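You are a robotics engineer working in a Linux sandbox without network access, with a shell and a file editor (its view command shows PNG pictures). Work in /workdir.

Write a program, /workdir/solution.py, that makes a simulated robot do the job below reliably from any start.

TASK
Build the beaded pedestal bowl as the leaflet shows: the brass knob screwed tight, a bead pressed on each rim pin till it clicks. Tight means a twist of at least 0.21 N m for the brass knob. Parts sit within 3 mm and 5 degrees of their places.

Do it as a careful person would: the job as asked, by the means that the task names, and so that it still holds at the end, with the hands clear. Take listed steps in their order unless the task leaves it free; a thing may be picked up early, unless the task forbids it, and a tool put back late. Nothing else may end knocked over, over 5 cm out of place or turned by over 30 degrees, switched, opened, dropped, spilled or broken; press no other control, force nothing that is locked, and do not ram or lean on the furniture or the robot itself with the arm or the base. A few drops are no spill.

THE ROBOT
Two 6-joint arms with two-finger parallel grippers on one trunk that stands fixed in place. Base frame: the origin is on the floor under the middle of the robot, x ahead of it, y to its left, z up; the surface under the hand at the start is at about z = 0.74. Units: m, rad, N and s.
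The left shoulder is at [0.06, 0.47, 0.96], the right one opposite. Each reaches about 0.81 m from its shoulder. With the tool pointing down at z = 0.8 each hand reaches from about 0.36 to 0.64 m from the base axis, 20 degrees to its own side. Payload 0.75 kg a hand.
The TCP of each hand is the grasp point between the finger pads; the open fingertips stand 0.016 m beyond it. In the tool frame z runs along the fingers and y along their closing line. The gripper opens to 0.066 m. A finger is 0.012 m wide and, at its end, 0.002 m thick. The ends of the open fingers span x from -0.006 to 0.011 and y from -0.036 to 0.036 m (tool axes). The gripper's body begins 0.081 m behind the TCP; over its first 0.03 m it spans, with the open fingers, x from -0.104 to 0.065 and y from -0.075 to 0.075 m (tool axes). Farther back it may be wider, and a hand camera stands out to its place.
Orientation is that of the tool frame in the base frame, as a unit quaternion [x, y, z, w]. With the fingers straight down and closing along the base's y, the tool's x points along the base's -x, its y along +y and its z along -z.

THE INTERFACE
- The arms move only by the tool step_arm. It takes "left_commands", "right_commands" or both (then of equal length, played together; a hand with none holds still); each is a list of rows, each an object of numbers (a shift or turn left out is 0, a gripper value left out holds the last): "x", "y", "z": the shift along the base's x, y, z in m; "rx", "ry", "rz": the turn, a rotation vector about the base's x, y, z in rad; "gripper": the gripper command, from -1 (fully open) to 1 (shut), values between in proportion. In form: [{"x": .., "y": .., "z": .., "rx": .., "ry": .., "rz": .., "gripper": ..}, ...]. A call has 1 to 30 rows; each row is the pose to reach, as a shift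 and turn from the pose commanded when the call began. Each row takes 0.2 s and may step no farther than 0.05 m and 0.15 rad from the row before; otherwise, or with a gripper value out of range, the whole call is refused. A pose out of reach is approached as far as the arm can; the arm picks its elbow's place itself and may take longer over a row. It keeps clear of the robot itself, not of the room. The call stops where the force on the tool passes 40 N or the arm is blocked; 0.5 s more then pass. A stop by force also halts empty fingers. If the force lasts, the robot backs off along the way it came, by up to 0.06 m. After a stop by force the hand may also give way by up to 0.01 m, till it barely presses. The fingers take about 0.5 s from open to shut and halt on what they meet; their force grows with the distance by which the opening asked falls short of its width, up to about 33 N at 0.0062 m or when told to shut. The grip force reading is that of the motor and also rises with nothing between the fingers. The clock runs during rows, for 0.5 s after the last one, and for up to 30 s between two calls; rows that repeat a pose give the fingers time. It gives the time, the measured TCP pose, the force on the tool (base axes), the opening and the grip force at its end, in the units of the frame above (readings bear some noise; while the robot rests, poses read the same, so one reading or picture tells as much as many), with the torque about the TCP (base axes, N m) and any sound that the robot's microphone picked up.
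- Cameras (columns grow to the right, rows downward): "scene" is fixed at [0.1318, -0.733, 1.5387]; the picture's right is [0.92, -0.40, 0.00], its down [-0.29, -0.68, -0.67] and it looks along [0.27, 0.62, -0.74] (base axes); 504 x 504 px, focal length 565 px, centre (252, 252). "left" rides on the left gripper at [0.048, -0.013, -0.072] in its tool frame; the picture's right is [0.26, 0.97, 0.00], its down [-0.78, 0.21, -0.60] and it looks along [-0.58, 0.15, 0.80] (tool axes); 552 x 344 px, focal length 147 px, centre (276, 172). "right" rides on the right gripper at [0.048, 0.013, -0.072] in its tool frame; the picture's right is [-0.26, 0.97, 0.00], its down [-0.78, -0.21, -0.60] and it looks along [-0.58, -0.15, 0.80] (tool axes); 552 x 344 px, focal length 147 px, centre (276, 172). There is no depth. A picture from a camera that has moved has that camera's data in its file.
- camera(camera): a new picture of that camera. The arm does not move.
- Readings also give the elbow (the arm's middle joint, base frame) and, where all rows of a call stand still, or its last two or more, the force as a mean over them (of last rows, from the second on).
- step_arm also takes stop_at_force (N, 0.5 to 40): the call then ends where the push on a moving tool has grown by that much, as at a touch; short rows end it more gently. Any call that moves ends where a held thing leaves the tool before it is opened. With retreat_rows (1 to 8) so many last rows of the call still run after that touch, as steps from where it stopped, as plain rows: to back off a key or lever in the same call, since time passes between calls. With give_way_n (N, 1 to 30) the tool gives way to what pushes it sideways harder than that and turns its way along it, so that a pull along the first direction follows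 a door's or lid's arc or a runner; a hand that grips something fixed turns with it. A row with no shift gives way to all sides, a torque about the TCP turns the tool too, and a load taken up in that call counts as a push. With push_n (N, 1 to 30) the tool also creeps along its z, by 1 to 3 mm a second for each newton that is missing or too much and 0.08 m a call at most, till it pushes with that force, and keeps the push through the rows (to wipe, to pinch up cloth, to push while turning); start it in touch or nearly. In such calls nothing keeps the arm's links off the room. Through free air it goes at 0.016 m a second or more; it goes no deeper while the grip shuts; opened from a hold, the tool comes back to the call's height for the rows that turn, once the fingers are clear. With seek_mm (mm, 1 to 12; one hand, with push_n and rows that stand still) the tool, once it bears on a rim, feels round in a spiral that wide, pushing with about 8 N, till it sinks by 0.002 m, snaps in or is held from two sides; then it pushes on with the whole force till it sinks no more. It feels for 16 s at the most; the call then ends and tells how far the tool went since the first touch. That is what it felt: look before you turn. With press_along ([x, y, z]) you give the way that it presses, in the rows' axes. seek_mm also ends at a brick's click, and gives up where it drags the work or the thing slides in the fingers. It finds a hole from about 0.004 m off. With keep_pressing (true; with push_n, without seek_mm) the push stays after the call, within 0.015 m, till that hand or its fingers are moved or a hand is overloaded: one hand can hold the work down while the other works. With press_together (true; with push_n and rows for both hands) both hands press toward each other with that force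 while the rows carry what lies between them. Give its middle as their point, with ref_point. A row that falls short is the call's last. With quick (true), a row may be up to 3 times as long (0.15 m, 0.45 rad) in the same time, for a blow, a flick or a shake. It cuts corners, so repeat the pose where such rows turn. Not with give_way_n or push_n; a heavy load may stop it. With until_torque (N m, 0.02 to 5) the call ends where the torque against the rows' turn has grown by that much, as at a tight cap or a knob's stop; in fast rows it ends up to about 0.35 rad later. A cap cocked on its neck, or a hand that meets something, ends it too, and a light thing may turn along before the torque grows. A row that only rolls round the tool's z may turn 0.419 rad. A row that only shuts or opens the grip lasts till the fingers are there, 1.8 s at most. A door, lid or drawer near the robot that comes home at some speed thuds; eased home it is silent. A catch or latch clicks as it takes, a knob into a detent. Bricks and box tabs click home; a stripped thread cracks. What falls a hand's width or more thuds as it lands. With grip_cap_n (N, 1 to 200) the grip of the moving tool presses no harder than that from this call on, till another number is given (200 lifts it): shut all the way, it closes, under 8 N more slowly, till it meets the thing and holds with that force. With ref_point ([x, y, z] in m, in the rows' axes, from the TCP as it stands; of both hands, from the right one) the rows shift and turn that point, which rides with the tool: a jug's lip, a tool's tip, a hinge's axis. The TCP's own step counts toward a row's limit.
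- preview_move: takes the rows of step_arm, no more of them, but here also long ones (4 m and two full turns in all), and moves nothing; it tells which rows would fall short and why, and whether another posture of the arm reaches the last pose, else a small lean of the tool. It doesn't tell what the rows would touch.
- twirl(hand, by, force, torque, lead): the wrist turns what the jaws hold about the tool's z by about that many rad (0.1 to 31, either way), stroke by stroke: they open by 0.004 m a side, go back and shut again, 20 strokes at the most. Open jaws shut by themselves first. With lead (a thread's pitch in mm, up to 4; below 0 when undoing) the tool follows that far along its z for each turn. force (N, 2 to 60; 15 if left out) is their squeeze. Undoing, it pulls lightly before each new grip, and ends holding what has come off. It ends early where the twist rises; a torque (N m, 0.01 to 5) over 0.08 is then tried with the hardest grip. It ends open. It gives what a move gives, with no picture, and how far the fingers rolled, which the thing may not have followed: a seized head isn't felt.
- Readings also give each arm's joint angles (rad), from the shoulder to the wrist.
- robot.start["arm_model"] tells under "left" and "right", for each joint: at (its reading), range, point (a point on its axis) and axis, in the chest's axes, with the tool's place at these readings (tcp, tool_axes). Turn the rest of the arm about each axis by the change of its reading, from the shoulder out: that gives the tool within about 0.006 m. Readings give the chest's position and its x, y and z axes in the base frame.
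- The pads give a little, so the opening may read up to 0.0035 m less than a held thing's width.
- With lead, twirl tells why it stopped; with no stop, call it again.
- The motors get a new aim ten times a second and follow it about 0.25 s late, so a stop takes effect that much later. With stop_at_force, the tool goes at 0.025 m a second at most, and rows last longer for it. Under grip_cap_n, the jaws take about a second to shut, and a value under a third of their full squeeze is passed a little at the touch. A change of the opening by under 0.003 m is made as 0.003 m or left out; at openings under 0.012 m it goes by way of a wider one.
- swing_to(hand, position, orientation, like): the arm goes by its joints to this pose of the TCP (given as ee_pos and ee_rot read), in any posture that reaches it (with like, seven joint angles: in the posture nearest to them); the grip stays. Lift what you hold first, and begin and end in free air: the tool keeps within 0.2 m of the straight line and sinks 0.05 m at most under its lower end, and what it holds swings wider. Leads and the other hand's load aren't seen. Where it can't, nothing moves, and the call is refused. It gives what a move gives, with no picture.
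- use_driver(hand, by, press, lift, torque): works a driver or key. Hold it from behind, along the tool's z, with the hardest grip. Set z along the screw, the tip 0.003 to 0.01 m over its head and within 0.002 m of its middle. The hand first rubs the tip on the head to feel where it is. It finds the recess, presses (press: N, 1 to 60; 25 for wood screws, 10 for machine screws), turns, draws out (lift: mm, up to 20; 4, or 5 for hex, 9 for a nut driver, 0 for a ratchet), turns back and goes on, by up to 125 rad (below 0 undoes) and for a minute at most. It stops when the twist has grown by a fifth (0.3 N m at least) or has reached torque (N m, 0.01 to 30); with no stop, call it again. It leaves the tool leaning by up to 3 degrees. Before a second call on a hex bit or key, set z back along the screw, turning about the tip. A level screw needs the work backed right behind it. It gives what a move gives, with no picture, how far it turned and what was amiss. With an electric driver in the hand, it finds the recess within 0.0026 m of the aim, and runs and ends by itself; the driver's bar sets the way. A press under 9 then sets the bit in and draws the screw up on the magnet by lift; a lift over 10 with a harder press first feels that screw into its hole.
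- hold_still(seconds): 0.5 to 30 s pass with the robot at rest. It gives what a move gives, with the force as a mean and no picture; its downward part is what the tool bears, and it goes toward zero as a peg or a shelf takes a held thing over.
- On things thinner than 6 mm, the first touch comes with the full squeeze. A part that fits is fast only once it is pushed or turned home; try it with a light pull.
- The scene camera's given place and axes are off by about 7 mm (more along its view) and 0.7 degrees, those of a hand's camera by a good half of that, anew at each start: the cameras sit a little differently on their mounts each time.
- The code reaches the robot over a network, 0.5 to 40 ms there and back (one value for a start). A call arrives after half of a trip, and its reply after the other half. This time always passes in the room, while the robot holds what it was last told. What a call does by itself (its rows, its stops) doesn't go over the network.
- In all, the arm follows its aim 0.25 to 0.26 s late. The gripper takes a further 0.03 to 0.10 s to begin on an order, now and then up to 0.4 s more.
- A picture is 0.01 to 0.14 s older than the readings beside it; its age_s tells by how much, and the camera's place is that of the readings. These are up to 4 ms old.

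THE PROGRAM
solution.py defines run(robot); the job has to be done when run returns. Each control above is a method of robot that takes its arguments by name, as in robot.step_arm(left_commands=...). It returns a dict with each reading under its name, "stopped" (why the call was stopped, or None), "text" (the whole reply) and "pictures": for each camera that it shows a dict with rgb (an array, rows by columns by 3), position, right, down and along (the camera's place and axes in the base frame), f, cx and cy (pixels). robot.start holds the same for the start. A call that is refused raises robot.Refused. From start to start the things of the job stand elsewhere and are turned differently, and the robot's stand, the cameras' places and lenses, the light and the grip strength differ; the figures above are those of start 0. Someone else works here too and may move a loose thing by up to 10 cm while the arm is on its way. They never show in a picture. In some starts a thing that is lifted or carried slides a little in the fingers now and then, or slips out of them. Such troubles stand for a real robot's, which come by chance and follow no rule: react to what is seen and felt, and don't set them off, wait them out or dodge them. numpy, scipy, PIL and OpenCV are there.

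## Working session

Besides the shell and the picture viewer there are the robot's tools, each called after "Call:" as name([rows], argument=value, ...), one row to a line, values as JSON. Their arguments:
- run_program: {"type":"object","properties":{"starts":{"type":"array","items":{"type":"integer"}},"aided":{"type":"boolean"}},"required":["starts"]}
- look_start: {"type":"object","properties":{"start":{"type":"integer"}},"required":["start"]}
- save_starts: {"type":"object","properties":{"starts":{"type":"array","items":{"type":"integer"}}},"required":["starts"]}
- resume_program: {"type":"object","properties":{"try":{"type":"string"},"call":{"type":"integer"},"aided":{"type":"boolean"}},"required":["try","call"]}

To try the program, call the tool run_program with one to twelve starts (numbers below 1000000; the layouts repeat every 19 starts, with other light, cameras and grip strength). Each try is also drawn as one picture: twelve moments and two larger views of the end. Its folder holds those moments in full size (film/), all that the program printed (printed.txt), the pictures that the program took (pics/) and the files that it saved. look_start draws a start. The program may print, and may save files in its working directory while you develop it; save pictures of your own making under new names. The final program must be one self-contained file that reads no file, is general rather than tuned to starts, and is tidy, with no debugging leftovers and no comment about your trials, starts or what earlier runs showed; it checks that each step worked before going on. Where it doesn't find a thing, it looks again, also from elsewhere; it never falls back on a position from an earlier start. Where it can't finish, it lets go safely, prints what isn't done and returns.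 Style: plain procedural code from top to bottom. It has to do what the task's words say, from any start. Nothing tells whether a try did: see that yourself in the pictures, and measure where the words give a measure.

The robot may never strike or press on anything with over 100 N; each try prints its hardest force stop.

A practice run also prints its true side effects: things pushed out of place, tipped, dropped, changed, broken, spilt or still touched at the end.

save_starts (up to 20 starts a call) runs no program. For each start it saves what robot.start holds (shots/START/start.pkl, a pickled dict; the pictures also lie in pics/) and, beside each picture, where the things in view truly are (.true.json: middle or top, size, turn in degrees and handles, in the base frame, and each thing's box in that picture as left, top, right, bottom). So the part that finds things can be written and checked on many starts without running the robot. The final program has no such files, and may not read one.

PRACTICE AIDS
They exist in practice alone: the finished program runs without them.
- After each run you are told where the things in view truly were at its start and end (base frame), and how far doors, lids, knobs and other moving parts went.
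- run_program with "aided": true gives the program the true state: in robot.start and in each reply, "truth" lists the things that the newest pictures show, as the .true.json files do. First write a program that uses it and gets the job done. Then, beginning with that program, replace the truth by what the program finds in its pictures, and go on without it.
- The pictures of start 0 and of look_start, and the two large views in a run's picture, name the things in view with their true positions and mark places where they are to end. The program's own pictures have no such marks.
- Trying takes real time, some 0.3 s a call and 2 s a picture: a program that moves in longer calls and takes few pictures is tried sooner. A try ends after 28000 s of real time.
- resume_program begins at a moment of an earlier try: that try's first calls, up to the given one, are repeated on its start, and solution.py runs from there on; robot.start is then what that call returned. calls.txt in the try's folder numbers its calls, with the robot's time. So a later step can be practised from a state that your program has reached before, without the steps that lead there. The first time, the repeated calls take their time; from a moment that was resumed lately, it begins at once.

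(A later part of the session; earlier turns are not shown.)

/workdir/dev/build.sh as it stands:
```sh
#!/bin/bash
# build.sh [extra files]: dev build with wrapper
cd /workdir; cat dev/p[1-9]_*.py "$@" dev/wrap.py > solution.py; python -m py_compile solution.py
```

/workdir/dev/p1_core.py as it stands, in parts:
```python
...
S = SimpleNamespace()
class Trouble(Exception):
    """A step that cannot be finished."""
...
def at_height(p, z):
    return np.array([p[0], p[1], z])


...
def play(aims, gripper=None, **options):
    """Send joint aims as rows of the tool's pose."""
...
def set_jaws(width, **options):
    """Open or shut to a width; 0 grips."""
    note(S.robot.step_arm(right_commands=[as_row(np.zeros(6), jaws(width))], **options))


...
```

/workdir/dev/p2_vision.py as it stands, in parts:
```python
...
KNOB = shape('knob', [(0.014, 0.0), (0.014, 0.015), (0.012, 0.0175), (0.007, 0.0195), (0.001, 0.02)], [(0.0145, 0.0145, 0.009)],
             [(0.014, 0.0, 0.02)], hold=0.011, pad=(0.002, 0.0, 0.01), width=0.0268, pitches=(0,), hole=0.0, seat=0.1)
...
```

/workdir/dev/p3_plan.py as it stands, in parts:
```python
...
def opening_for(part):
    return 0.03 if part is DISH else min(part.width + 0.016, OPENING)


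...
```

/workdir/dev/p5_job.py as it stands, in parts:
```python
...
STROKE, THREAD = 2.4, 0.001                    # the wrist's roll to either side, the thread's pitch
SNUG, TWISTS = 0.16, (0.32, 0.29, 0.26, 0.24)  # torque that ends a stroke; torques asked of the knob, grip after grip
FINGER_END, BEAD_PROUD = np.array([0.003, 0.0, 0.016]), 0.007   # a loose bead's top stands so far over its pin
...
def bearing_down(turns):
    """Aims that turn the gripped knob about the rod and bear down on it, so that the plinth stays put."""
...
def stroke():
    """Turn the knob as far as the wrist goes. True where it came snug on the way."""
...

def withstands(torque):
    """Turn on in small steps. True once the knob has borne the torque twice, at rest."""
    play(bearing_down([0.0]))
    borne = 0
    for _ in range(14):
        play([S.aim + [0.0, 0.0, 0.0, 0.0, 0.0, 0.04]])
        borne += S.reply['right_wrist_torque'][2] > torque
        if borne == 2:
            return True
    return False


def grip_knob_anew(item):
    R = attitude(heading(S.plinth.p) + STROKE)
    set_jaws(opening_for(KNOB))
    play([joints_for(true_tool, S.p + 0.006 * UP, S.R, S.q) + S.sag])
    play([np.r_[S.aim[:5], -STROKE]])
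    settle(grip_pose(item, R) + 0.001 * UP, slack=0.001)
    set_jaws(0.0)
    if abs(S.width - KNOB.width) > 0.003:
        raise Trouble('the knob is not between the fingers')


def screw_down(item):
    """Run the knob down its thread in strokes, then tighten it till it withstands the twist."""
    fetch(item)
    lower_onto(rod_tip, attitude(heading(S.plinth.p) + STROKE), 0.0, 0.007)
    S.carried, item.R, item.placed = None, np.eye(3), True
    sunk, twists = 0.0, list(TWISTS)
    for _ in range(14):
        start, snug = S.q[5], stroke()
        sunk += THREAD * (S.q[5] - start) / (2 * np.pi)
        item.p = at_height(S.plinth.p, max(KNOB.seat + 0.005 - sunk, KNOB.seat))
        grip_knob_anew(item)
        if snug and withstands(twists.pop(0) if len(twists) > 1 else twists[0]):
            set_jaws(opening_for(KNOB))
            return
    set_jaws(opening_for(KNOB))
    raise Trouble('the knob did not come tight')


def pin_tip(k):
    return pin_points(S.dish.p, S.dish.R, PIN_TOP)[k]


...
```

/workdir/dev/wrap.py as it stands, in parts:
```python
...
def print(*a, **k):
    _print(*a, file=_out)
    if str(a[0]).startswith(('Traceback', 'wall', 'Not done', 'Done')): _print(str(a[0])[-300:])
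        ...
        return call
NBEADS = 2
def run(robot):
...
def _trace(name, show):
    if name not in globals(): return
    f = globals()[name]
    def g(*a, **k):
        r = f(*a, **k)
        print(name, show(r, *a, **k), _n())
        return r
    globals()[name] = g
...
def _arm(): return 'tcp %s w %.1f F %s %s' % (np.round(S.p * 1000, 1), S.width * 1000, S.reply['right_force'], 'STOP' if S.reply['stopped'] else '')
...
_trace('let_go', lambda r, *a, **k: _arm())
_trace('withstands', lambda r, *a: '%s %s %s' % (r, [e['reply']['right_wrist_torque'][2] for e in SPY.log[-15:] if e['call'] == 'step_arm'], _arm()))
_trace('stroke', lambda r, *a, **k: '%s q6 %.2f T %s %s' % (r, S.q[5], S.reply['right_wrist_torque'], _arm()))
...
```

```bash
cd /workdir/runs; for s in 0 4 5 7 8 14; do echo == $s; grep -E "^withstands|^stroke" 030_start$s/trace.txt | tail -8 | cut -c1-230; done
```

```text
== 0
stroke False q6 2.40 T [-0.1, 0.33, 0.03] tcp [ 50.5  -3.  124.9] w 26.7 F [4.7, 3.3, 11.5]  #146
stroke False q6 2.40 T [0.07, 0.19, 0.01] tcp [ 50.6  -3.  124.1] w 26.7 F [1.0, 0.4, 11.9]  #157
stroke False q6 2.40 T [-0.09, 0.04, 0.01] tcp [ 50.7  -3.2 124.2] w 27.0 F [3.5, 3.1, 9.7]  #169
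stroke False q6 2.40 T [-0.1, -0.02, 0.02] tcp [ 50.6  -3.3 123.5] w 26.7 F [2.8, 2.2, 10.1]  #180
stroke False q6 2.40 T [0.23, 0.02, 0.01] tcp [ 50.7  -3.5 122.1] w 26.7 F [-2.0, -3.1, 8.3]  #191
stroke False q6 2.40 T [0.08, -0.27, 0.06] tcp [ 50.9  -2.7 120.9] w 26.7 F [-1.0, -1.0, 7.8]  #201
stroke True q6 1.65 T [0.11, -0.23, -0.28] tcp [ 52.5  -2.4 120.8] w 26.7 F [-3.4, -1.8, -1.5] STOP #216
withstands True [0.0, 0.02, 0.01, 0.0, -0.02, 0.03, -0.02, -0.25, 0.1, 0.11, 0.13, 0.2, 0.23, 0.33, 0.37] tcp [ 45.6  -0.1 120.5] w 26.7 F [9.9, 10.0, 10.2]  #234
== 4
stroke False q6 2.40 T [0.1, -0.21, 0.06] tcp [ 49.6  -3.  124.7] w 26.7 F [1.7, 1.1, 9.0]  #140
stroke False q6 2.40 T [0.13, -0.18, 0.06] tcp [ 49.8  -2.8 124. ] w 26.7 F [0.1, -0.9, 8.8]  #149
stroke False q6 2.40 T [0.05, -0.21, 0.09] tcp [ 49.6  -2.7 123.2] w 26.7 F [1.3, 0.7, 9.8]  #159
stroke False q6 2.40 T [0.0, -0.24, 0.04] tcp [ 49.5  -2.7 122.3] w 26.9 F [0.5, 0.0, 9.2]  #170
stroke False q6 2.39 T [0.08, -0.17, 0.07] tcp [ 49.5  -3.2 122.7] w 26.7 F [1.7, -0.1, 9.6]  #185
stroke False q6 2.40 T [0.25, -0.13, 0.03] tcp [ 49.2  -3.2 120.6] w 26.7 F [-2.2, -2.5, 8.2]  #197
stroke True q6 1.99 T [-0.2, 0.02, -0.21] tcp [ 49.4  -1.  120.1] w 26.7 F [2.3, 2.3, -0.2] STOP #206
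withstands True [0.06, -0.03, -0.04, 0.01, -0.01, 0.0, 0.0, -0.22, 0.09, 0.13, 0.19, 0.21, 0.28, 0.38, 0.39] tcp [ 46.6  -0.5 120.3] w 26.7 F [2.1, 2.3, 8.8]  #224
== 5
stroke True q6 1.71 T [0.07, -0.15, -0.11] tcp [ 57.6  -8.1 118.4] w 26.9 F [-1.8, -1.7, 0.0] STOP #211
withstands False [-0.12, 0.12, 0.14, 0.16, 0.27, 0.24, 0.29, 0.25, 0.19, 0.21, 0.13, 0.18, 0.2, 0.22, 0.22] tcp [ 47.4   1.8 117.1] w 26.9 F [6.1, 6.1, 8.5]  #236
stroke True q6 -1.78 T [0.1, -0.17, -0.15] tcp [ 45.4   4.1 116.9] w 26.0 F [-3.3, -1.7, 0.6] STOP #238
withstands False [-0.13, 0.1, 0.11, 0.08, 0.11, 0.17, 0.27, 0.32, 0.26, 0.21, 0.23, 0.21, 0.19, 0.13, 0.17] tcp [ 48.8  -0.2 118.6] w 26.9 F [4.0, 4.0, 7.9]  #259
stroke True q6 -1.82 T [0.08, -0.2, -0.2] tcp [ 48.1   1.1 117.8] w 27.0 F [-4.6, -1.8, 0.7] STOP #261
withstands False [-0.11, 0.12, 0.12, 0.08, 0.05, 0.19, 0.22, 0.32, 0.22, 0.21, 0.21, 0.2, 0.17, 0.12, 0.21] tcp [ 48.5   0.4 118.1] w 26.9 F [0.9, 1.2, 8.3]  #282
stroke True q6 -1.78 T [-0.02, -0.12, -0.22] tcp [ 48.1   2.2 116.8] w 26.9 F [0.8, 1.6, 3.3] STOP #284
withstands True [0.02, 0.01, 0.01, -0.04, 0.01, -0.14, 0.17, 0.14, 0.12, 0.16, 0.2, 0.2, 0.31, 0.23, 0.27] tcp [ 48.8  -0.9 119.1] w 27.0 F [-2.4, -2.4, 6.7]  #300
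== 7
stroke False q6 2.39 T [0.06, -0.23, 0.08] tcp [ 50.   -1.6 125.9] w 26.8 F [1.7, 1.3, 11.3]  #152
stroke False q6 2.40 T [0.06, -0.18, 0.1] tcp [ 50.3  -1.1 125.2] w 27.0 F [1.2, 1.6, 13.2]  #161
stroke False q6 2.40 T [0.07, -0.12, 0.04] tcp [ 50.2  -1.9 123.1] w 26.8 F [2.0, 2.0, 10.5]  #174
stroke False q6 2.39 T [0.14, -0.21, 0.06] tcp [ 50.   -1.2 122.1] w 27.0 F [-1.2, -0.7, 10.3]  #184
stroke False q6 2.40 T [0.06, -0.14, 0.04] tcp [ 49.9  -1.5 122.2] w 27.0 F [2.0, 2.4, 9.5]  #196
stroke False q6 2.39 T [0.08, -0.29, 0.08] tcp [ 49.8  -1.6 120.8] w 27.2 F [-4.7, -1.9, 7.6]  #207
stroke True q6 1.70 T [-0.01, -0.07, -0.29] tcp [ 51.9  -1.2 121.2] w 27.2 F [0.6, 1.2, 2.4] STOP #216
withstands True [-0.29, -0.06, 0.0, 0.02, 0.0, -0.04, -0.01, -0.03, -0.01, -0.19, 0.11, 0.3, 0.32, 0.41, 0.46] tcp [ 46.6   0.8 120.6] w 27.0 F [5.4, 5.4, 10.9]  #230
== 8
stroke False q6 2.40 T [-0.07, 0.12, 0.0] tcp [ 49.2  -2.  121.8] w 26.9 F [5.9, 2.8, 9.9]  #202
stroke False q6 2.39 T [-0.07, 0.05, 0.03] tcp [ 49.2  -2.3 121. ] w 26.9 F [3.7, 3.7, 10.9]  #214
stroke True q6 1.61 T [-0.11, 0.12, -0.23] tcp [ 50.7  -2.6 119. ] w 26.9 F [-0.4, 2.0, 0.6] STOP #229
withstands False [-0.18, 0.14, 0.09, 0.19, 0.23, 0.24, 0.23, 0.26, 0.16, 0.11, 0.09, 0.18, 0.21, 0.26, 0.33] tcp [ 44.1   2.2 118.2] w 26.9 F [5.9, 4.6, 7.1]  #252
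stroke True q6 -1.88 T [0.1, -0.08, -0.17] tcp [ 44.1   2.4 117.7] w 26.9 F [-0.2, 0.1, 2.1] STOP #254
withstands False [-0.11, 0.13, 0.13, 0.11, 0.12, 0.19, 0.23, 0.34, 0.26, 0.21, 0.16, 0.17, 0.13, 0.18, 0.22] tcp [ 46.9   0.1 119.3] w 26.9 F [-0.8, 0.7, 6.1]  #279
stroke True q6 -1.87 T [0.17, -0.15, -0.15] tcp [ 47.3   0.5 118.2] w 26.9 F [-0.9, -0.8, -0.6] STOP #281
withstands True [-0.15, 0.05, 0.07, 0.07, 0.14, 0.23, 0.24, 0.28, 0.25, 0.15, 0.13, 0.17, 0.13, 0.19, 0.27] tcp [ 47.1   0.5 117.7] w 26.9 F [0.2, 0.5, 6.1]  #307
== 14
stroke False q6 2.39 T [0.0, 0.01, 0.07] tcp [ 50.9  -2.  124.8] w 26.7 F [-0.6, -0.4, 13.6]  #148
stroke False q6 2.39 T [0.0, -0.03, 0.04] tcp [ 50.5  -1.8 124.4] w 26.7 F [0.4, 0.7, 8.9]  #163
stroke False q6 2.39 T [0.1, -0.12, 0.03] tcp [ 50.5  -1.3 123.5] w 26.9 F [-0.2, 0.9, 10.6]  #178
stroke False q6 2.39 T [-0.05, 0.16, 0.0] tcp [ 50.5  -1.6 121.8] w 26.7 F [3.8, 2.5, 11.7]  #188
stroke False q6 2.39 T [0.08, -0.17, 0.03] tcp [ 50.5  -1.4 121.8] w 26.7 F [-3.2, -1.8, 8.0]  #199
stroke False q6 2.39 T [0.1, -0.22, 0.05] tcp [ 50.   -0.8 120.4] w 26.9 F [-5.3, -2.2, 6.7]  #208
stroke True q6 1.58 T [0.1, -0.17, -0.14] tcp [ 51.4  -0.5 118.9] w 26.9 F [-1.4, -1.3, 0.8] STOP #218
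withstands True [-0.14, 0.0, -0.02, 0.01, -0.01, 0.0, 0.02, 0.0, -0.02, -0.25, 0.04, 0.15, 0.2, 0.33, 0.33] tcp [ 46.9   2.2 120.7] w 26.7 F [3.8, 3.9, 9.1]  #232
```

```bash
cd /workdir/dev; python - <<'E'
s=open('p5_job.py').read()
a=s.index("def withstands("); b=s.index("def grip_knob_anew")
s=s[:a]+'''def tighten(felt):
    """Turn on in small steps, each felt at rest. Gives the torque that the knob has borne twice so far."""
    play(bearing_down([0.0]))
    for _ in range(14):
        play([S.aim + [0.0, 0.0, 0.0, 0.0, 0.0, 0.04]])
        felt.append(S.reply['right_wrist_torque'][2])
        if sorted(felt)[-2] > AMPLE:
            break
    return np.mean(sorted(felt)[-2:])


'''+s[b:]
a=s.index("    sunk, twists = 0.0"); b=s.index("def pin_tip")
s=s[:a]+'''    sunk, felt, torque = 0.0, [0.0], 0.0
    for _ in range(12):
        start, snug = S.q[5], stroke()
        sunk += THREAD * (S.q[5] - start) / (2 * np.pi)
        item.p = at_height(S.plinth.p, max(KNOB.seat + 0.005 - sunk, KNOB.seat))
        grip_knob_anew(item)
        if snug:
            break
    for _ in range(4):
        torque = tighten(felt)
        if torque > TIGHT:
            break
        grip_knob_anew(item)
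    set_jaws(opening_for(KNOB))
    if torque < 0.24:
        raise Trouble('the knob did not come tight')


'''+s[b:]
s=s.replace("SNUG, TWISTS = 0.16, (0.32, 0.29, 0.26, 0.24)  # torque that ends a stroke; torques asked of the knob, grip after grip","SNUG, TIGHT, AMPLE = 0.14, 0.275, 0.31          # torques: that ends a stroke, that will do, that ends the tightening")
open('p5_job.py','w').write(s)
w=open('wrap.py').read()
w=w.replace("NBEADS = 2","NBEADS = 12").replace("_trace('withstands', lambda r, *a: '%s %s %s' % (r, [e['reply']['right_wrist_torque'][2] for e in SPY.log[-15:] if e['call'] == 'step_arm'], _arm()))","_trace('tighten', lambda r, felt: '%.2f %s %s' % (r, felt[-14:], _arm()))")
open('wrap.py','w').write(w)
u=open('sum.py').read().replace("re.findall(r'withstands (\\w)',txt)","re.findall(r'tighten ([\\d.]+)',txt)")
open('sum.py','w').write(u)
E
./build.sh; df -h /workdir | tail -1; du -sh ../runs; free -g | head -2
```

```text
/dev/vda        252G  2.9G   79G   4% /
1.3G	../runs
               total        used        free      shared  buff/cache   available
Mem:               3           0           3           0           0           3
```

Call:
run_program(starts=[9,10,11,12,13,15,16,17])

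```text
start 9: the program ran to its end; ended at 1070 s after 675 calls; force stops 0; side effects: none; picture: runs/031_start9/film.png
truly, at the start (base frame, m): marble plinth middle [0.453, -0.147, 0.801], turned -90.0 degrees; flared foot middle [0.318, -0.022, 0.772], turned -90.0 degrees; wooden collar middle [0.303, -0.117, 0.759], turned -90.0 degrees; fluted dish middle [0.453, 0.108, 0.781], turned -90.0 degrees; brass knob middle [0.303, -0.197, 0.756], turned -90.0 degrees; rim bead middle [0.313, -0.287, 0.766], turned -90.0 degrees; rim bead middle [0.313, -0.339, 0.766], turned -90.0 degrees; rim bead middle [0.313, -0.391, 0.766], turned -90.0 degrees; rim bead middle [0.313, -0.443, 0.766], turned -90.0 degrees; rim bead middle [0.383, -0.287, 0.766], turned -90.0 degrees; rim bead middle [0.383, -0.339, 0.766], turned -90.0 degrees; rim bead middle [0.383, -0.391, 0.766], turned -90.0 degrees; rim bead middle [0.383, -0.443, 0.766], turned -90.0 degrees; rim bead middle [0.453, -0.287, 0.766], turned -90.0 degrees; rim bead middle [0.453, -0.339, 0.766], turned -90.0 degrees; rim bead middle [0.453, -0.391, 0.766], turned -90.0 degrees
truly, at the end (base frame, m): marble plinth middle [0.451, -0.148, 0.801], turned -91.0 degrees; flared foot middle [0.451, -0.148, 0.79], turned -91.0 degrees; wooden collar middle [0.451, -0.148, 0.829], turned -90.0 degrees; fluted dish middle [0.451, -0.147, 0.877], turned -90.0 degrees; brass knob middle [0.451, -0.148, 0.856], turned -64.0 degrees; rim bead middle [0.383, -0.187, 0.909], turned -78.0 degrees; rim bead middle [0.412, -0.079, 0.909], turned -149.0 degrees; rim bead middle [0.53, -0.147, 0.909], turned 176.0 degrees; rim bead middle [0.491, -0.216, 0.909], turned -74.0 degrees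; rim bead middle [0.383, -0.108, 0.909], turned -119.0 degrees; rim bead middle [0.52, -0.108, 0.909], turned -109.0 degrees; rim bead middle [0.451, -0.068, 0.909], turned -91.0 degrees; rim bead middle [0.491, -0.079, 0.909], turned -164.0 degrees; rim bead middle [0.372, -0.148, 0.909], turned -91.0 degrees; bowl project board middle [0.403, -0.147, 0.751], turned -90.0 degrees
wall 1536 cpu 49

start 10: the program ran to its end; ended at 1025 s after 644 calls; force stops 0; side effects: none; picture: runs/031_start10/film.png
truly, at the start (base frame, m): marble plinth middle [0.453, -0.147, 0.801], turned -90.0 degrees; flared foot middle [0.318, -0.022, 0.772], turned -90.0 degrees; wooden collar middle [0.303, -0.117, 0.759], turned -90.0 degrees; fluted dish middle [0.453, 0.108, 0.781], turned -90.0 degrees; brass knob middle [0.303, -0.197, 0.756], turned -90.0 degrees; rim bead middle [0.313, -0.287, 0.766], turned -90.0 degrees; rim bead middle [0.313, -0.339, 0.766], turned -90.0 degrees; rim bead middle [0.313, -0.391, 0.766], turned -90.0 degrees; rim bead middle [0.313, -0.443, 0.766], turned -90.0 degrees; rim bead middle [0.383, -0.287, 0.766], turned -90.0 degrees; rim bead middle [0.383, -0.339, 0.766], turned -90.0 degrees; rim bead middle [0.383, -0.391, 0.766], turned -90.0 degrees; rim bead middle [0.383, -0.443, 0.766], turned -90.0 degrees; rim bead middle [0.453, -0.287, 0.766], turned -90.0 degrees; rim bead middle [0.453, -0.339, 0.766], turned -90.0 degrees; rim bead middle [0.453, -0.391, 0.766], turned -90.0 degrees
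truly, at the end (base frame, m): marble plinth middle [0.451, -0.147, 0.801], turned -91.0 degrees; flared foot middle [0.451, -0.147, 0.79], turned -91.0 degrees; wooden collar middle [0.451, -0.147, 0.829], turned -90.0 degrees; fluted dish middle [0.45, -0.148, 0.877], turned -91.0 degrees; brass knob middle [0.451, -0.147, 0.856], turned -82.0 degrees; rim bead middle [0.381, -0.186, 0.909], turned -93.0 degrees; rim bead middle [0.412, -0.079, 0.909], turned -150.0 degrees; rim bead middle [0.449, -0.227, 0.909], turned -91.0 degrees; rim bead middle [0.488, -0.217, 0.909], turned -76.0 degrees; rim bead middle [0.383, -0.107, 0.909], turned -122.0 degrees; rim bead middle [0.452, -0.069, 0.909], turned -108.0 degrees; rim bead middle [0.518, -0.189, 0.909], turned -124.0 degrees; rim bead middle [0.409, -0.215, 0.909], turned -31.0 degrees; rim bead middle [0.491, -0.08, 0.909], turned -179.0 degrees; rim bead middle [0.371, -0.146, 0.909], turned -92.0 degrees; bowl project board middle [0.403, -0.147, 0.751], turned -90.0 degrees
wall 1472 cpu 50

start 11: the program ran to its end; ended at 165 s after 111 calls; force stops 0; side effects: none; picture: runs/031_start11/film.png
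truly, at the start (base frame, m): marble plinth middle [0.453, -0.147, 0.801], turned -90.0 degrees; flared foot middle [0.318, -0.022, 0.772], turned -90.0 degrees; wooden collar middle [0.303, -0.117, 0.759], turned -90.0 degrees; fluted dish middle [0.453, 0.108, 0.781], turned -90.0 degrees; brass knob middle [0.303, -0.197, 0.756], turned -90.0 degrees; rim bead middle [0.313, -0.287, 0.766], turned -90.0 degrees; rim bead middle [0.313, -0.339, 0.766], turned -90.0 degrees; rim bead middle [0.313, -0.391, 0.766], turned -90.0 degrees; rim bead middle [0.313, -0.443, 0.766], turned -90.0 degrees; rim bead middle [0.383, -0.287, 0.766], turned -90.0 degrees; rim bead middle [0.383, -0.339, 0.766], turned -90.0 degrees; rim bead middle [0.383, -0.391, 0.766], turned -90.0 degrees; rim bead middle [0.383, -0.443, 0.766], turned -90.0 degrees; rim bead middle [0.453, -0.287, 0.766], turned -90.0 degrees; rim bead middle [0.453, -0.339, 0.766], turned -90.0 degrees; rim bead middle [0.453, -0.391, 0.766], turned -90.0 degrees
truly, at the end (base frame, m): marble plinth middle [0.453, -0.147, 0.801], turned -90.0 degrees; flared foot middle [0.453, -0.147, 0.79], turned -90.0 degrees; wooden collar middle [0.452, -0.147, 0.829], turned -90.0 degrees; fluted dish middle [0.453, -0.148, 0.878], turned -90.0 degrees; brass knob middle [0.357, -0.135, 0.756], turned -92.0 degrees; rim bead middle [0.313, -0.287, 0.766], turned -90.0 degrees; rim bead middle [0.313, -0.339, 0.766], turned -90.0 degrees; rim bead middle [0.313, -0.391, 0.766], turned -90.0 degrees; rim bead middle [0.313, -0.443, 0.766], turned -90.0 degrees; rim bead middle [0.383, -0.287, 0.766], turned -90.0 degrees; rim bead middle [0.383, -0.339, 0.766], turned -90.0 degrees; rim bead middle [0.383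, -0.391, 0.766], turned -90.0 degrees; rim bead middle [0.383, -0.443, 0.766], turned -90.0 degrees; rim bead middle [0.453, -0.287, 0.766], turned -90.0 degrees; rim bead middle [0.453, -0.339, 0.766], turned -90.0 degrees; rim bead middle [0.453, -0.443, 0.766], turned -90.0 degrees
un
    screw_down(loose(KNOB)[0])
    ~~~~~~~~~~^^^^^^^^^^^^^^^^
  File "solution.py", line 1103, in screw_down
    fetch(item)
    ~~~~~^^^^^^
  File "solution.py", line 988, in fetch
    raise Trouble('there is no way to grip the ' + part.name)
<run_path>.Trouble: there is no way to grip the knob

wall 216 cpu 19

start 12: the program ran to its end; ended at 981 s after 619 calls; force stops 0; side effects: none; picture: runs/031_start12/film.png
truly, at the start (base frame, m): marble plinth middle [0.453, -0.147, 0.801], turned -90.0 degrees; flared foot middle [0.318, -0.022, 0.772], turned -90.0 degrees; wooden collar middle [0.303, -0.117, 0.759], turned -90.0 degrees; fluted dish middle [0.453, 0.108, 0.781], turned -90.0 degrees; brass knob middle [0.303, -0.197, 0.756], turned -90.0 degrees; rim bead middle [0.313, -0.287, 0.766], turned -90.0 degrees; rim bead middle [0.313, -0.339, 0.766], turned -90.0 degrees; rim bead middle [0.313, -0.391, 0.766], turned -90.0 degrees; rim bead middle [0.313, -0.443, 0.766], turned -90.0 degrees; rim bead middle [0.383, -0.287, 0.766], turned -90.0 degrees; rim bead middle [0.383, -0.339, 0.766], turned -90.0 degrees; rim bead middle [0.383, -0.391, 0.766], turned -90.0 degrees; rim bead middle [0.383, -0.443, 0.766], turned -90.0 degrees; rim bead middle [0.453, -0.287, 0.766], turned -90.0 degrees; rim bead middle [0.453, -0.339, 0.766], turned -90.0 degrees; rim bead middle [0.453, -0.391, 0.766], turned -90.0 degrees
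truly, at the end (base frame, m): marble plinth middle [0.452, -0.15, 0.801], turned -91.0 degrees; flared foot middle [0.452, -0.15, 0.79], turned -92.0 degrees; wooden collar middle [0.453, -0.15, 0.829], turned -90.0 degrees; fluted dish middle [0.452, -0.15, 0.877], turned -91.0 degrees; brass knob middle [0.452, -0.15, 0.856], turned -68.0 degrees; rim bead middle [0.383, -0.188, 0.909], turned -95.0 degrees; rim bead middle [0.413, -0.081, 0.909], turned -149.0 degrees; rim bead middle [0.451, -0.229, 0.909], turned -90.0 degrees; rim bead middle [0.531, -0.151, 0.909], turned -153.0 degrees; rim bead middle [0.49, -0.218, 0.909], turned -61.0 degrees; rim bead middle [0.384, -0.109, 0.909], turned -120.0 degrees; rim bead middle [0.521, -0.111, 0.909], turned -141.0 degrees; rim bead middle [0.453, -0.071, 0.909], turned -105.0 degrees; rim bead middle [0.52, -0.19, 0.909], turned -135.0 degrees; rim bead middle [0.411, -0.217, 0.909], turned -45.0 degrees; rim bead middle [0.492, -0.082, 0.909], turned 165.0 degrees
wall 1487 cpu 49

start 13: the program ran to its end; ended at 995 s after 637 calls; force stops 0; side effects: none; picture: runs/031_start13/film.png
truly, at the start (base frame, m): marble plinth middle [0.453, -0.147, 0.801], turned -90.0 degrees; flared foot middle [0.318, -0.022, 0.772], turned -90.0 degrees; wooden collar middle [0.303, -0.117, 0.759], turned -90.0 degrees; fluted dish middle [0.453, 0.108, 0.781], turned -90.0 degrees; brass knob middle [0.303, -0.197, 0.756], turned -90.0 degrees; rim bead middle [0.313, -0.287, 0.766], turned -90.0 degrees; rim bead middle [0.313, -0.339, 0.766], turned -90.0 degrees; rim bead middle [0.313, -0.391, 0.766], turned -90.0 degrees; rim bead middle [0.313, -0.443, 0.766], turned -90.0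 degrees; rim bead middle [0.383, -0.287, 0.766], turned -90.0 degrees; rim bead middle [0.383, -0.339, 0.766], turned -90.0 degrees; rim bead middle [0.383, -0.391, 0.766], turned -90.0 degrees; rim bead middle [0.383, -0.443, 0.766], turned -90.0 degrees; rim bead middle [0.453, -0.287, 0.766], turned -90.0 degrees; rim bead middle [0.453, -0.339, 0.766], turned -90.0 degrees; rim bead middle [0.453, -0.391, 0.766], turned -90.0 degrees
truly, at the end (base frame, m): marble plinth middle [0.452, -0.149, 0.801], turned -91.0 degrees; flared foot middle [0.452, -0.148, 0.79], turned -91.0 degrees; wooden collar middle [0.452, -0.149, 0.829], turned -91.0 degrees; fluted dish middle [0.451, -0.149, 0.877], turned -92.0 degrees; brass knob middle [0.452, -0.149, 0.856], turned -68.0 degrees; rim bead middle [0.382, -0.187, 0.909], turned -90.0 degrees; rim bead middle [0.414, -0.08, 0.909], turned -165.0 degrees; rim bead middle [0.449, -0.228, 0.909], turned -91.0 degrees; rim bead middle [0.53, -0.151, 0.909], turned -151.0 degrees; rim bead middle [0.489, -0.219, 0.909], turned -75.0 degrees; rim bead middle [0.384, -0.108, 0.909], turned -121.0 degrees; rim bead middle [0.521, -0.112, 0.909], turned -120.0 degrees; rim bead middle [0.453, -0.07, 0.909], turned -106.0 degrees; rim bead middle [0.518, -0.19, 0.909], turned -136.0 degrees; rim bead middle [0.41, -0.216, 0.909], turned -31.0 degrees; rim bead middle [0.492, -0.082, 0.909], turned 166.0 degrees
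wall 1459 cpu 52

start 15: the program ran to its end; ended at 1009 s after 644 calls; force stops 0; side effects: none; picture: runs/031_start15/film.png
truly, at the start (base frame, m): marble plinth middle [0.455, -0.15, 0.801], turned -90.0 degrees; flared foot middle [0.32, -0.025, 0.772], turned -90.0 degrees; wooden collar middle [0.305, -0.12, 0.759], turned -90.0 degrees; fluted dish middle [0.456, 0.105, 0.781], turned -90.0 degrees; brass knob middle [0.305, -0.2, 0.756], turned -90.0 degrees; rim bead middle [0.314, -0.29, 0.766], turned -90.0 degrees; rim bead middle [0.314, -0.342, 0.766], turned -90.0 degrees; rim bead middle [0.314, -0.394, 0.766], turned -90.0 degrees; rim bead middle [0.313, -0.446, 0.766], turned -90.0 degrees; rim bead middle [0.384, -0.29, 0.766], turned -90.0 degrees; rim bead middle [0.384, -0.342, 0.766], turned -90.0 degrees; rim bead middle [0.384, -0.394, 0.766], turned -90.0 degrees; rim bead middle [0.383, -0.446, 0.766], turned -90.0 degrees; rim bead middle [0.454, -0.29, 0.766], turned -90.0 degrees; rim bead middle [0.454, -0.342, 0.766], turned -90.0 degrees; rim bead middle [0.454, -0.394, 0.766], turned -90.0 degrees
truly, at the end (base frame, m): marble plinth middle [0.455, -0.153, 0.801], turned -92.0 degrees; flared foot middle [0.455, -0.152, 0.79], turned -90.0 degrees; fluted dish middle [0.454, -0.152, 0.877], turned -92.0 degrees; brass knob middle [0.455, -0.153, 0.856], turned -65.0 degrees; rim bead middle [0.384, -0.189, 0.909], turned -91.0 degrees; rim bead middle [0.417, -0.082, 0.909], turned -151.0 degrees; rim bead middle [0.451, -0.231, 0.909], turned -91.0 degrees; rim bead middle [0.533, -0.155, 0.909], turned -152.0 degrees; rim bead middle [0.491, -0.222, 0.909], turned -59.0 degrees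; rim bead middle [0.387, -0.11, 0.909], turned -121.0 degrees; rim bead middle [0.524, -0.115, 0.909], turned -105.0 degrees; rim bead middle [0.457, -0.073, 0.909], turned -89.0 degrees; rim bead middle [0.521, -0.194, 0.909], turned -134.0 degrees; rim bead middle [0.412, -0.219, 0.909], turned -31.0 degrees; rim bead middle [0.496, -0.085, 0.909], turned 180.0 degrees; rim bead middle [0.375, -0.149, 0.909], turned -90.0 degrees
wall 1479 cpu 46

start 16: the program ran to its end; ended at 981 s after 622 calls; force stops 0; side effects: none; picture: runs/031_start16/film.png
truly, at the start (base frame, m): marble plinth middle [0.457, -0.158, 0.801], turned -90.0 degrees; flared foot middle [0.322, -0.032, 0.772], turned -90.0 degrees; wooden collar middle [0.307, -0.127, 0.759], turned -90.0 degrees; fluted dish middle [0.458, 0.097, 0.781], turned -90.0 degrees; brass knob middle [0.307, -0.207, 0.756], turned -90.0 degrees; rim bead middle [0.316, -0.297, 0.766], turned -90.0 degrees; rim bead middle [0.316, -0.349, 0.766], turned -90.0 degrees; rim bead middle [0.316, -0.401, 0.766], turned -90.0 degrees; rim bead middle [0.315, -0.453, 0.766], turned -90.0 degrees; rim bead middle [0.386, -0.297, 0.766], turned -90.0 degrees; rim bead middle [0.386, -0.349, 0.766], turned -90.0 degrees; rim bead middle [0.386, -0.401, 0.766], turned -90.0 degrees; rim bead middle [0.385, -0.453, 0.766], turned -90.0 degrees; rim bead middle [0.456, -0.298, 0.766], turned -90.0 degrees; rim bead middle [0.456, -0.35, 0.766], turned -90.0 degrees; rim bead middle [0.456, -0.402, 0.766], turned -90.0 degrees
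truly, at the end (base frame, m): marble plinth middle [0.456, -0.161, 0.801], turned -93.0 degrees; flared foot middle [0.456, -0.162, 0.79], turned -93.0 degrees; wooden collar middle [0.456, -0.162, 0.829], turned -93.0 degrees; fluted dish middle [0.456, -0.162, 0.877], turned -93.0 degrees; brass knob middle [0.456, -0.161, 0.856], turned -67.0 degrees; rim bead middle [0.386, -0.198, 0.909], turned -90.0 degrees; rim bead middle [0.42, -0.092, 0.909], turned -150.0 degrees; rim bead middle [0.452, -0.241, 0.909], turned -91.0 degrees; rim bead middle [0.535, -0.166, 0.909], turned -152.0 degrees; rim bead middle [0.492, -0.232, 0.909], turned -60.0 degrees; rim bead middle [0.39, -0.119, 0.909], turned -120.0 degrees; rim bead middle [0.527, -0.126, 0.909], turned -104.0 degrees; rim bead middle [0.46, -0.083, 0.909], turned -92.0 degrees; rim bead middle [0.523, -0.205, 0.909], turned -134.0 degrees; rim bead middle [0.413, -0.228, 0.909], turned -33.0 degrees; rim bead middle [0.499, -0.096, 0.909], turned -179.0 degrees
wall 1489 cpu 50

start 17: the program ran to its end; ended at 963 s after 623 calls; force stops 0; side effects: none; picture: runs/031_start17/film.png
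truly, at the start (base frame, m): marble plinth middle [0.453, -0.147, 0.801], turned -90.0 degrees; flared foot middle [0.318, -0.022, 0.772], turned -90.0 degrees; wooden collar middle [0.303, -0.117, 0.759], turned -90.0 degrees; fluted dish middle [0.453, 0.108, 0.781], turned -90.0 degrees; brass knob middle [0.303, -0.197, 0.756], turned -90.0 degrees; rim bead middle [0.313, -0.287, 0.766], turned -90.0 degrees; rim bead middle [0.313, -0.339, 0.766], turned -90.0 degrees; rim bead middle [0.313, -0.391, 0.766], turned -90.0 degrees; rim bead middle [0.313, -0.443, 0.766], turned -90.0 degrees; rim bead middle [0.383, -0.287, 0.766], turned -90.0 degrees; rim bead middle [0.383, -0.339, 0.766], turned -90.0 degrees; rim bead middle [0.383, -0.391, 0.766], turned -90.0 degrees; rim bead middle [0.383, -0.443, 0.766], turned -90.0 degrees; rim bead middle [0.453, -0.287, 0.766], turned -90.0 degrees; rim bead middle [0.453, -0.339, 0.766], turned -90.0 degrees; rim bead middle [0.453, -0.391, 0.766], turned -90.0 degrees
truly, at the end (base frame, m): marble plinth middle [0.451, -0.148, 0.801], turned -91.0 degrees; flared foot middle [0.451, -0.148, 0.79], turned -91.0 degrees; wooden collar middle [0.451, -0.148, 0.829], turned -91.0 degrees; fluted dish middle [0.452, -0.148, 0.877], turned -92.0 degrees; brass knob middle [0.451, -0.148, 0.856], turned -67.0 degrees; rim bead middle [0.382, -0.185, 0.909], turned -91.0 degrees; rim bead middle [0.415, -0.078, 0.909], turned 148.0 degrees; rim bead middle [0.449, -0.227, 0.909], turned -91.0 degrees; rim bead middle [0.531, -0.151, 0.909], turned -168.0 degrees; rim bead middle [0.489, -0.218, 0.909], turned -60.0 degrees; rim bead middle [0.385, -0.106, 0.909], turned -121.0 degrees; rim bead middle [0.522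, -0.111, 0.909], turned -107.0 degrees; rim bead middle [0.455, -0.069, 0.909], turned -91.0 degrees; rim bead middle [0.519, -0.19, 0.909], turned -106.0 degrees; rim bead middle [0.41, -0.215, 0.909], turned -30.0 degrees; rim bead middle [0.494, -0.081, 0.909], turned -179.0 degrees
wall 1449 cpu 46
```

```bash
cd /workdir/dev; python sum.py 031; grep -E "^tighten|^stroke" ../runs/031_start10/trace.txt | cut -c1-200; tail -22 ../runs/031_start11/trace.txt | head -8 | cut -c1-200
```

```text
== 031_start10
  dish d[1.6 1.6 4.8] T[-0.2 1.5 -5.5]
  bead d[0.9 0.  0.5] T[ -0.5 -0.2 -10.1]
  bead d[0.9 0.4 2.5] T[ -0.5 -1. -10. ]
  snaps [19.0, 9.1, 15.5, 6.5, 5.9, 7.1, 16.9, 30.5, 15.8, 13.7, 24.6, 18.9] withstands ['0.33'] ['wall 1472']
== 031_start11
  confirm knob False p [-96.  -47.3  -0. ] tilt [-0.  0.] sw -0.34 out 0.53 ring nan pins nan n 33 #102
  find_again knob [-46.3  13.6   0. ] #111
  Traceback (most recent call last):
  <run_path>.Trouble: there is no way to grip the knob
  snaps [] withstands [] ['wall 216']
== 031_start12
  foot d[0.1 0.2 3.1] T[-0.7 -0.1 -7.7]
  dish d[1.9 0.3 5.6] T[-1.3 0.5 -5.4]
  bead d[0.7 0.2 3.1] T[-0.4 -0.2 -8. ]
  snaps [16.5, 14.8, 16.5, 22.3, 23.6, 16.6, 19.0, 17.1, 13.7, 16.0, 20.5, 14.6] withstands ['0.33'] ['wall 1487']
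== 031_start13
  bead d[0.3 0.3 0.8] T[ -0.5 -0.3 -10.1]
  snaps [12.3, 7.9, 23.4, 13.2, 16.8, 21.3, 16.7, 17.2, 24.1, 20.3, 17.6, 13.9] withstands ['0.34'] ['wall 1459']
== 031_start15
  collar d[0.4 0.2 0.3] F[ 0. 0.1 -2.8] T[-1. -1.7 -8.4]
  snaps [20.6, 24.4, 16.6, 10.0, 12.7, 16.5, 10.9, 10.0, 13.3, 22.8, 16.3, 16.5] withstands ['0.30'] ['wall 1479']
== 031_start16
  bead d[0.9 0.3 0.5] T[ -0.1 0.3 -10.3]
  bead d[0.2 0.2 0.8] T[ -0.3 -0.3 -11.3]
  snaps [19.4, 14.4, 12.1, 26.0, 13.6, 15.1, 16.6, 28.0, 25.9, 19.1, 16.0, 15.4] withstands ['0.32'] ['wall 1489']
== 031_start17
  bead d[0.4 0.1 0.8] T[ 0.9 1.2 -8.1]
  bead d[0.1 0.2 0.8] T[ -0.7 -0.6 -11.4]
  snaps [17.4, 18.1, 27.5, 15.1, 19.6, 11.1, 22.5, 11.2, 15.8, 27.3, 19.2, 16.2] withstands ['0.36'] ['wall 1449']
== 031_start9
  confirm dish False p [ 51.1 253.3  -0. ] tilt [0. 0.] sw -0.05 out 0.17 ring 0.14 pins 0.00 n 15 #76
  find_again dish [-34.  267.6   0. ] #83
  dish d[0.3 0.2 2. ] T[-0.8 -0.5 -6.8]
  snaps [18.3, 12.1, 17.2, 23.0, 12.6, 19.9, 13.9, 19.1, 21.2, 15.4, 22.8, 14.2] withstands ['0.32'] ['wall 1536']
stroke False q6 2.38 T [-0.17, 0.13, 0.06] tcp [ 49.9  -1.8 125.8] w 27.0 F [4.0, 2.6, 11.7]  #133
stroke False q6 2.40 T [-0.1, 0.14, 0.06] tcp [ 49.6  -2.3 124.4] w 27.0 F [3.4, 0.8, 11.7]  #144
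stroke False q6 2.40 T [-0.15, 0.1, 0.08] tcp [ 49.9  -1.6 123.2] w 27.0 F [3.7, 2.5, 11.7]  #153
stroke False q6 2.39 T [-0.06, 0.04, 0.09] tcp [ 49.8  -1.8 122.5] w 27.0 F [3.2, 2.2, 11.5]  #162
stroke False q6 2.39 T [0.0, -0.08, 0.03] tcp [ 49.9  -1.7 122. ] w 27.0 F [1.4, 1.2, 9.2]  #171
stroke False q6 2.39 T [-0.13, 0.16, 0.04] tcp [ 49.7  -1.1 121.9] w 27.0 F [2.8, 2.3, 12.0]  #183
stroke False q6 2.39 T [-0.13, 0.13, 0.08] tcp [ 49.5  -1.6 120.2] w 27.0 F [3.1, 3.1, 11.1]  #195
stroke True q6 2.33 T [0.09, -0.24, -0.24] tcp [ 49.4  -0.9 116.1] w 27.0 F [-2.2, -1.6, 2.1] STOP #210
tighten 0.33 [0.09, 0.29, 0.3, 0.3, 0.28, 0.3, 0.24, 0.15, 0.2, 0.07, 0.21, 0.25, 0.25, 0.37] tcp [ 43.9   3.5 120.5] w 27.0 F [3.0, 4.8, 7.0]  #233
let_go tcp [ 31.9 -70.7 139.9] w 29.6 F [1.4, 0.9, 1.9]  #96
CHECKPOINT dish call 96
plan_grip knob lean [ 0. -0.] yaw 168 #96
confirm knob True p [-98.6 -48.3  -0. ] tilt [-0.  0.] sw -0.19 out 0.93 ring nan pins nan n 67 #100
confirm knob False p [-96.  -47.3  -0. ] tilt [-0.  0.] sw -0.34 out 0.53 ring nan pins nan n 33 #102
find_again knob [-46.3  13.6   0. ] #111
plan_grip knob None #111
Traceback (most recent call last):
```

```bash
cd /workdir/runs; grep "plan_grip knob" 031_*/trace.txt; grep -E "^tighten" 031_*/trace.txt | cut -c1-220; grep -B1 -A3 -E "^plan_grip (foot|dish)" 031_start12/trace.txt >/dev/null; grep -E "see_held|plan_grip" 031_start12/trace.txt | sed -n '1,15p' | cut -c1-150
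```

```text
031_start10/trace.txt:plan_grip knob lean [ 0. -0.] yaw 168 #105
031_start11/trace.txt:plan_grip knob lean [ 0. -0.] yaw 168 #96
031_start11/trace.txt:plan_grip knob None #111
031_start12/trace.txt:plan_grip knob lean [ 0. -0.] yaw 168 #100
031_start13/trace.txt:plan_grip knob lean [ 0. -0.] yaw 170 #105
031_start15/trace.txt:plan_grip knob lean [ 0. -0.] yaw 168 #110
031_start16/trace.txt:plan_grip knob lean [ 0. -0.] yaw 167 #100
031_start17/trace.txt:plan_grip knob lean [ 0. -0.] yaw 168 #95
031_start9/trace.txt:plan_grip knob lean [ 0. -0.] yaw 169 #112
031_start10/trace.txt:tighten 0.33 [0.09, 0.29, 0.3, 0.3, 0.28, 0.3, 0.24, 0.15, 0.2, 0.07, 0.21, 0.25, 0.25, 0.37] tcp [ 43.9   3.5 120.5] w 27.0 F [3.0, 4.8, 7.0]  #233
031_start12/trace.txt:tighten 0.33 [0.0, 0.16, 0.2, 0.23, 0.15, 0.21, 0.22, 0.31, 0.32, 0.34] tcp [ 46.6  -0.9 119.8] w 26.9 F [3.4, 1.0, 9.1]  #219
031_start13/trace.txt:tighten 0.34 [0.0, 0.11, 0.1, 0.13, 0.12, 0.17, 0.21, 0.3, 0.35, 0.34] tcp [ 44.6   1.4 120.3] w 26.6 F [6.3, 6.3, 9.4]  #223
031_start15/trace.txt:tighten 0.30 [-0.03, 0.07, 0.14, 0.16, 0.27, 0.3, 0.31, 0.22, 0.25, 0.17, 0.16, 0.14, 0.2, 0.27] tcp [ 44.9   2.  118.6] w 26.8 F [5.2, 5.1, 8.7]  #236
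031_start16/trace.txt:tighten 0.32 [0.09, 0.02, 0.12, 0.17, 0.22, 0.31, 0.33, 0.23, 0.24, 0.21, 0.18, 0.13, 0.19, 0.25] tcp [ 44.3   1.5 119.7] w 26.7 F [-1.3, 0.6, 3.8]  #235
031_start17/trace.txt:tighten 0.36 [0.0, 0.11, 0.18, 0.1, 0.16, 0.14, 0.21, 0.33, 0.28, 0.4] tcp [ 46.8   0.9 120.5] w 26.8 F [1.9, 1.1, 9.2]  #211
031_start9/trace.txt:tighten 0.32 [0.03, 0.16, 0.18, 0.29, 0.31, 0.31, 0.18, 0.24, 0.13, 0.16, 0.14, 0.21, 0.28, 0.33] tcp [ 44.1   3.  121.4] w 27.1 F [8.0, 8.2, 7.8]  #242
plan_grip foot lean [ 0. -0.] yaw 60 #25
see_held True held [ 2.   0.  56.4] p [-84.1 124.6  19.7] tilt [0.2 0.5] sw -0.09 out 1.00 ring 0.94 pins nan n 77 #32
see_held True held [ 2.1  0.  58.2] p [-69.4 116.4 129.1] tilt [-0.2  0.4] sw -0.32 out 0.97 ring 0.81 pins nan n 72 #35
see_held True held [ 2.  -0.1 59.2] p [ 49.9  -0.4 130.5] tilt [0.3 0.1] sw -0.11 out 1.00 ring 0.81 pins nan n 75 #37
see_held True held [ 1.9 -0.2 59.5] p [50.7 -0.2 67.4] tilt [0.1 0.1] sw 0.03 out 1.00 ring 0.81 pins nan n 75 #39
plan_grip collar lean [ 0. -0.] yaw 56 #46
see_held True held [ 0.8  0.  21. ] p [-99.4  29.7  21.2] tilt [-0.4 -1.2] sw 0.10 out 1.00 ring 1.00 pins nan n 57 #58
see_held True held [ 0.7 -0.1 21.2] p [ 92.   -2.2 132.4] tilt [-0.1 -0.4] sw 0.14 out 0.98 ring 1.00 pins nan n 56 #61
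see_held True held [ 0.7 -0.  21.2] p [ 46.7   0.5 121.6] tilt [0.6 0.1] sw 0.21 out 1.00 ring 0.94 pins nan n 56 #63
see_held True held [ 0.6 -0.  21.2] p [ 50.2   0.1 119.5] tilt [-0.1 -0.3] sw 0.20 out 1.00 ring 1.00 pins nan n 58 #65
plan_grip dish lean [32. -9.] yaw -15 #71
see_held True held [-0.4 35.1 83.4] p [ 48.6 256.4   8.2] tilt [-0.4  3. ] sw -0.29 out 0.85 ring 0.57 pins 0.50 n 48 #86
see_held True held [ 1.5 35.1 78.2] p [143.9 104.8 133.7] tilt [5.1 4.8] sw 0.18 out 0.38 ring 0.16 pins 0.25 n 17 #89
see_held True held [ 1.4 34.8 77.8] p [ 51.9   1.9 125.8] tilt [-0.5  2.2] sw 0.10 out 0.72 ring 0.34 pins 0.62 n 36 #91
see_held True held [ 1.4 34.9 78. ] p [ 46.1  -1.  112.9] tilt [0.3 1.5] sw 0.09 out 0.68 ring 0.37 pins 0.75 n 37 #93
```

```bash
cd /workdir
python -c "
from PIL import Image
im=Image.open('runs/031_start16/film.png'); print(im.size)"; ls runs/031_start16/film runs/019_start6/film
```

```text
(1280, 1000)
runs/019_start6/film:
00_175s.png
01_195s.png
02_218s.png
03_229s.png
04_259s.png
05_293s.png
06_298s.png
07_302s.png
08_307s.png
09_309s.png
10_314s.png
11_314s.png

runs/031_start16/film:
00_0s.png
01_53s.png
02_76s.png
03_113s.png
04_165s.png
05_238s.png
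06_301s.png
07_420s.png
08_587s.png
09_764s.png
10_848s.png
11_981s.png
```

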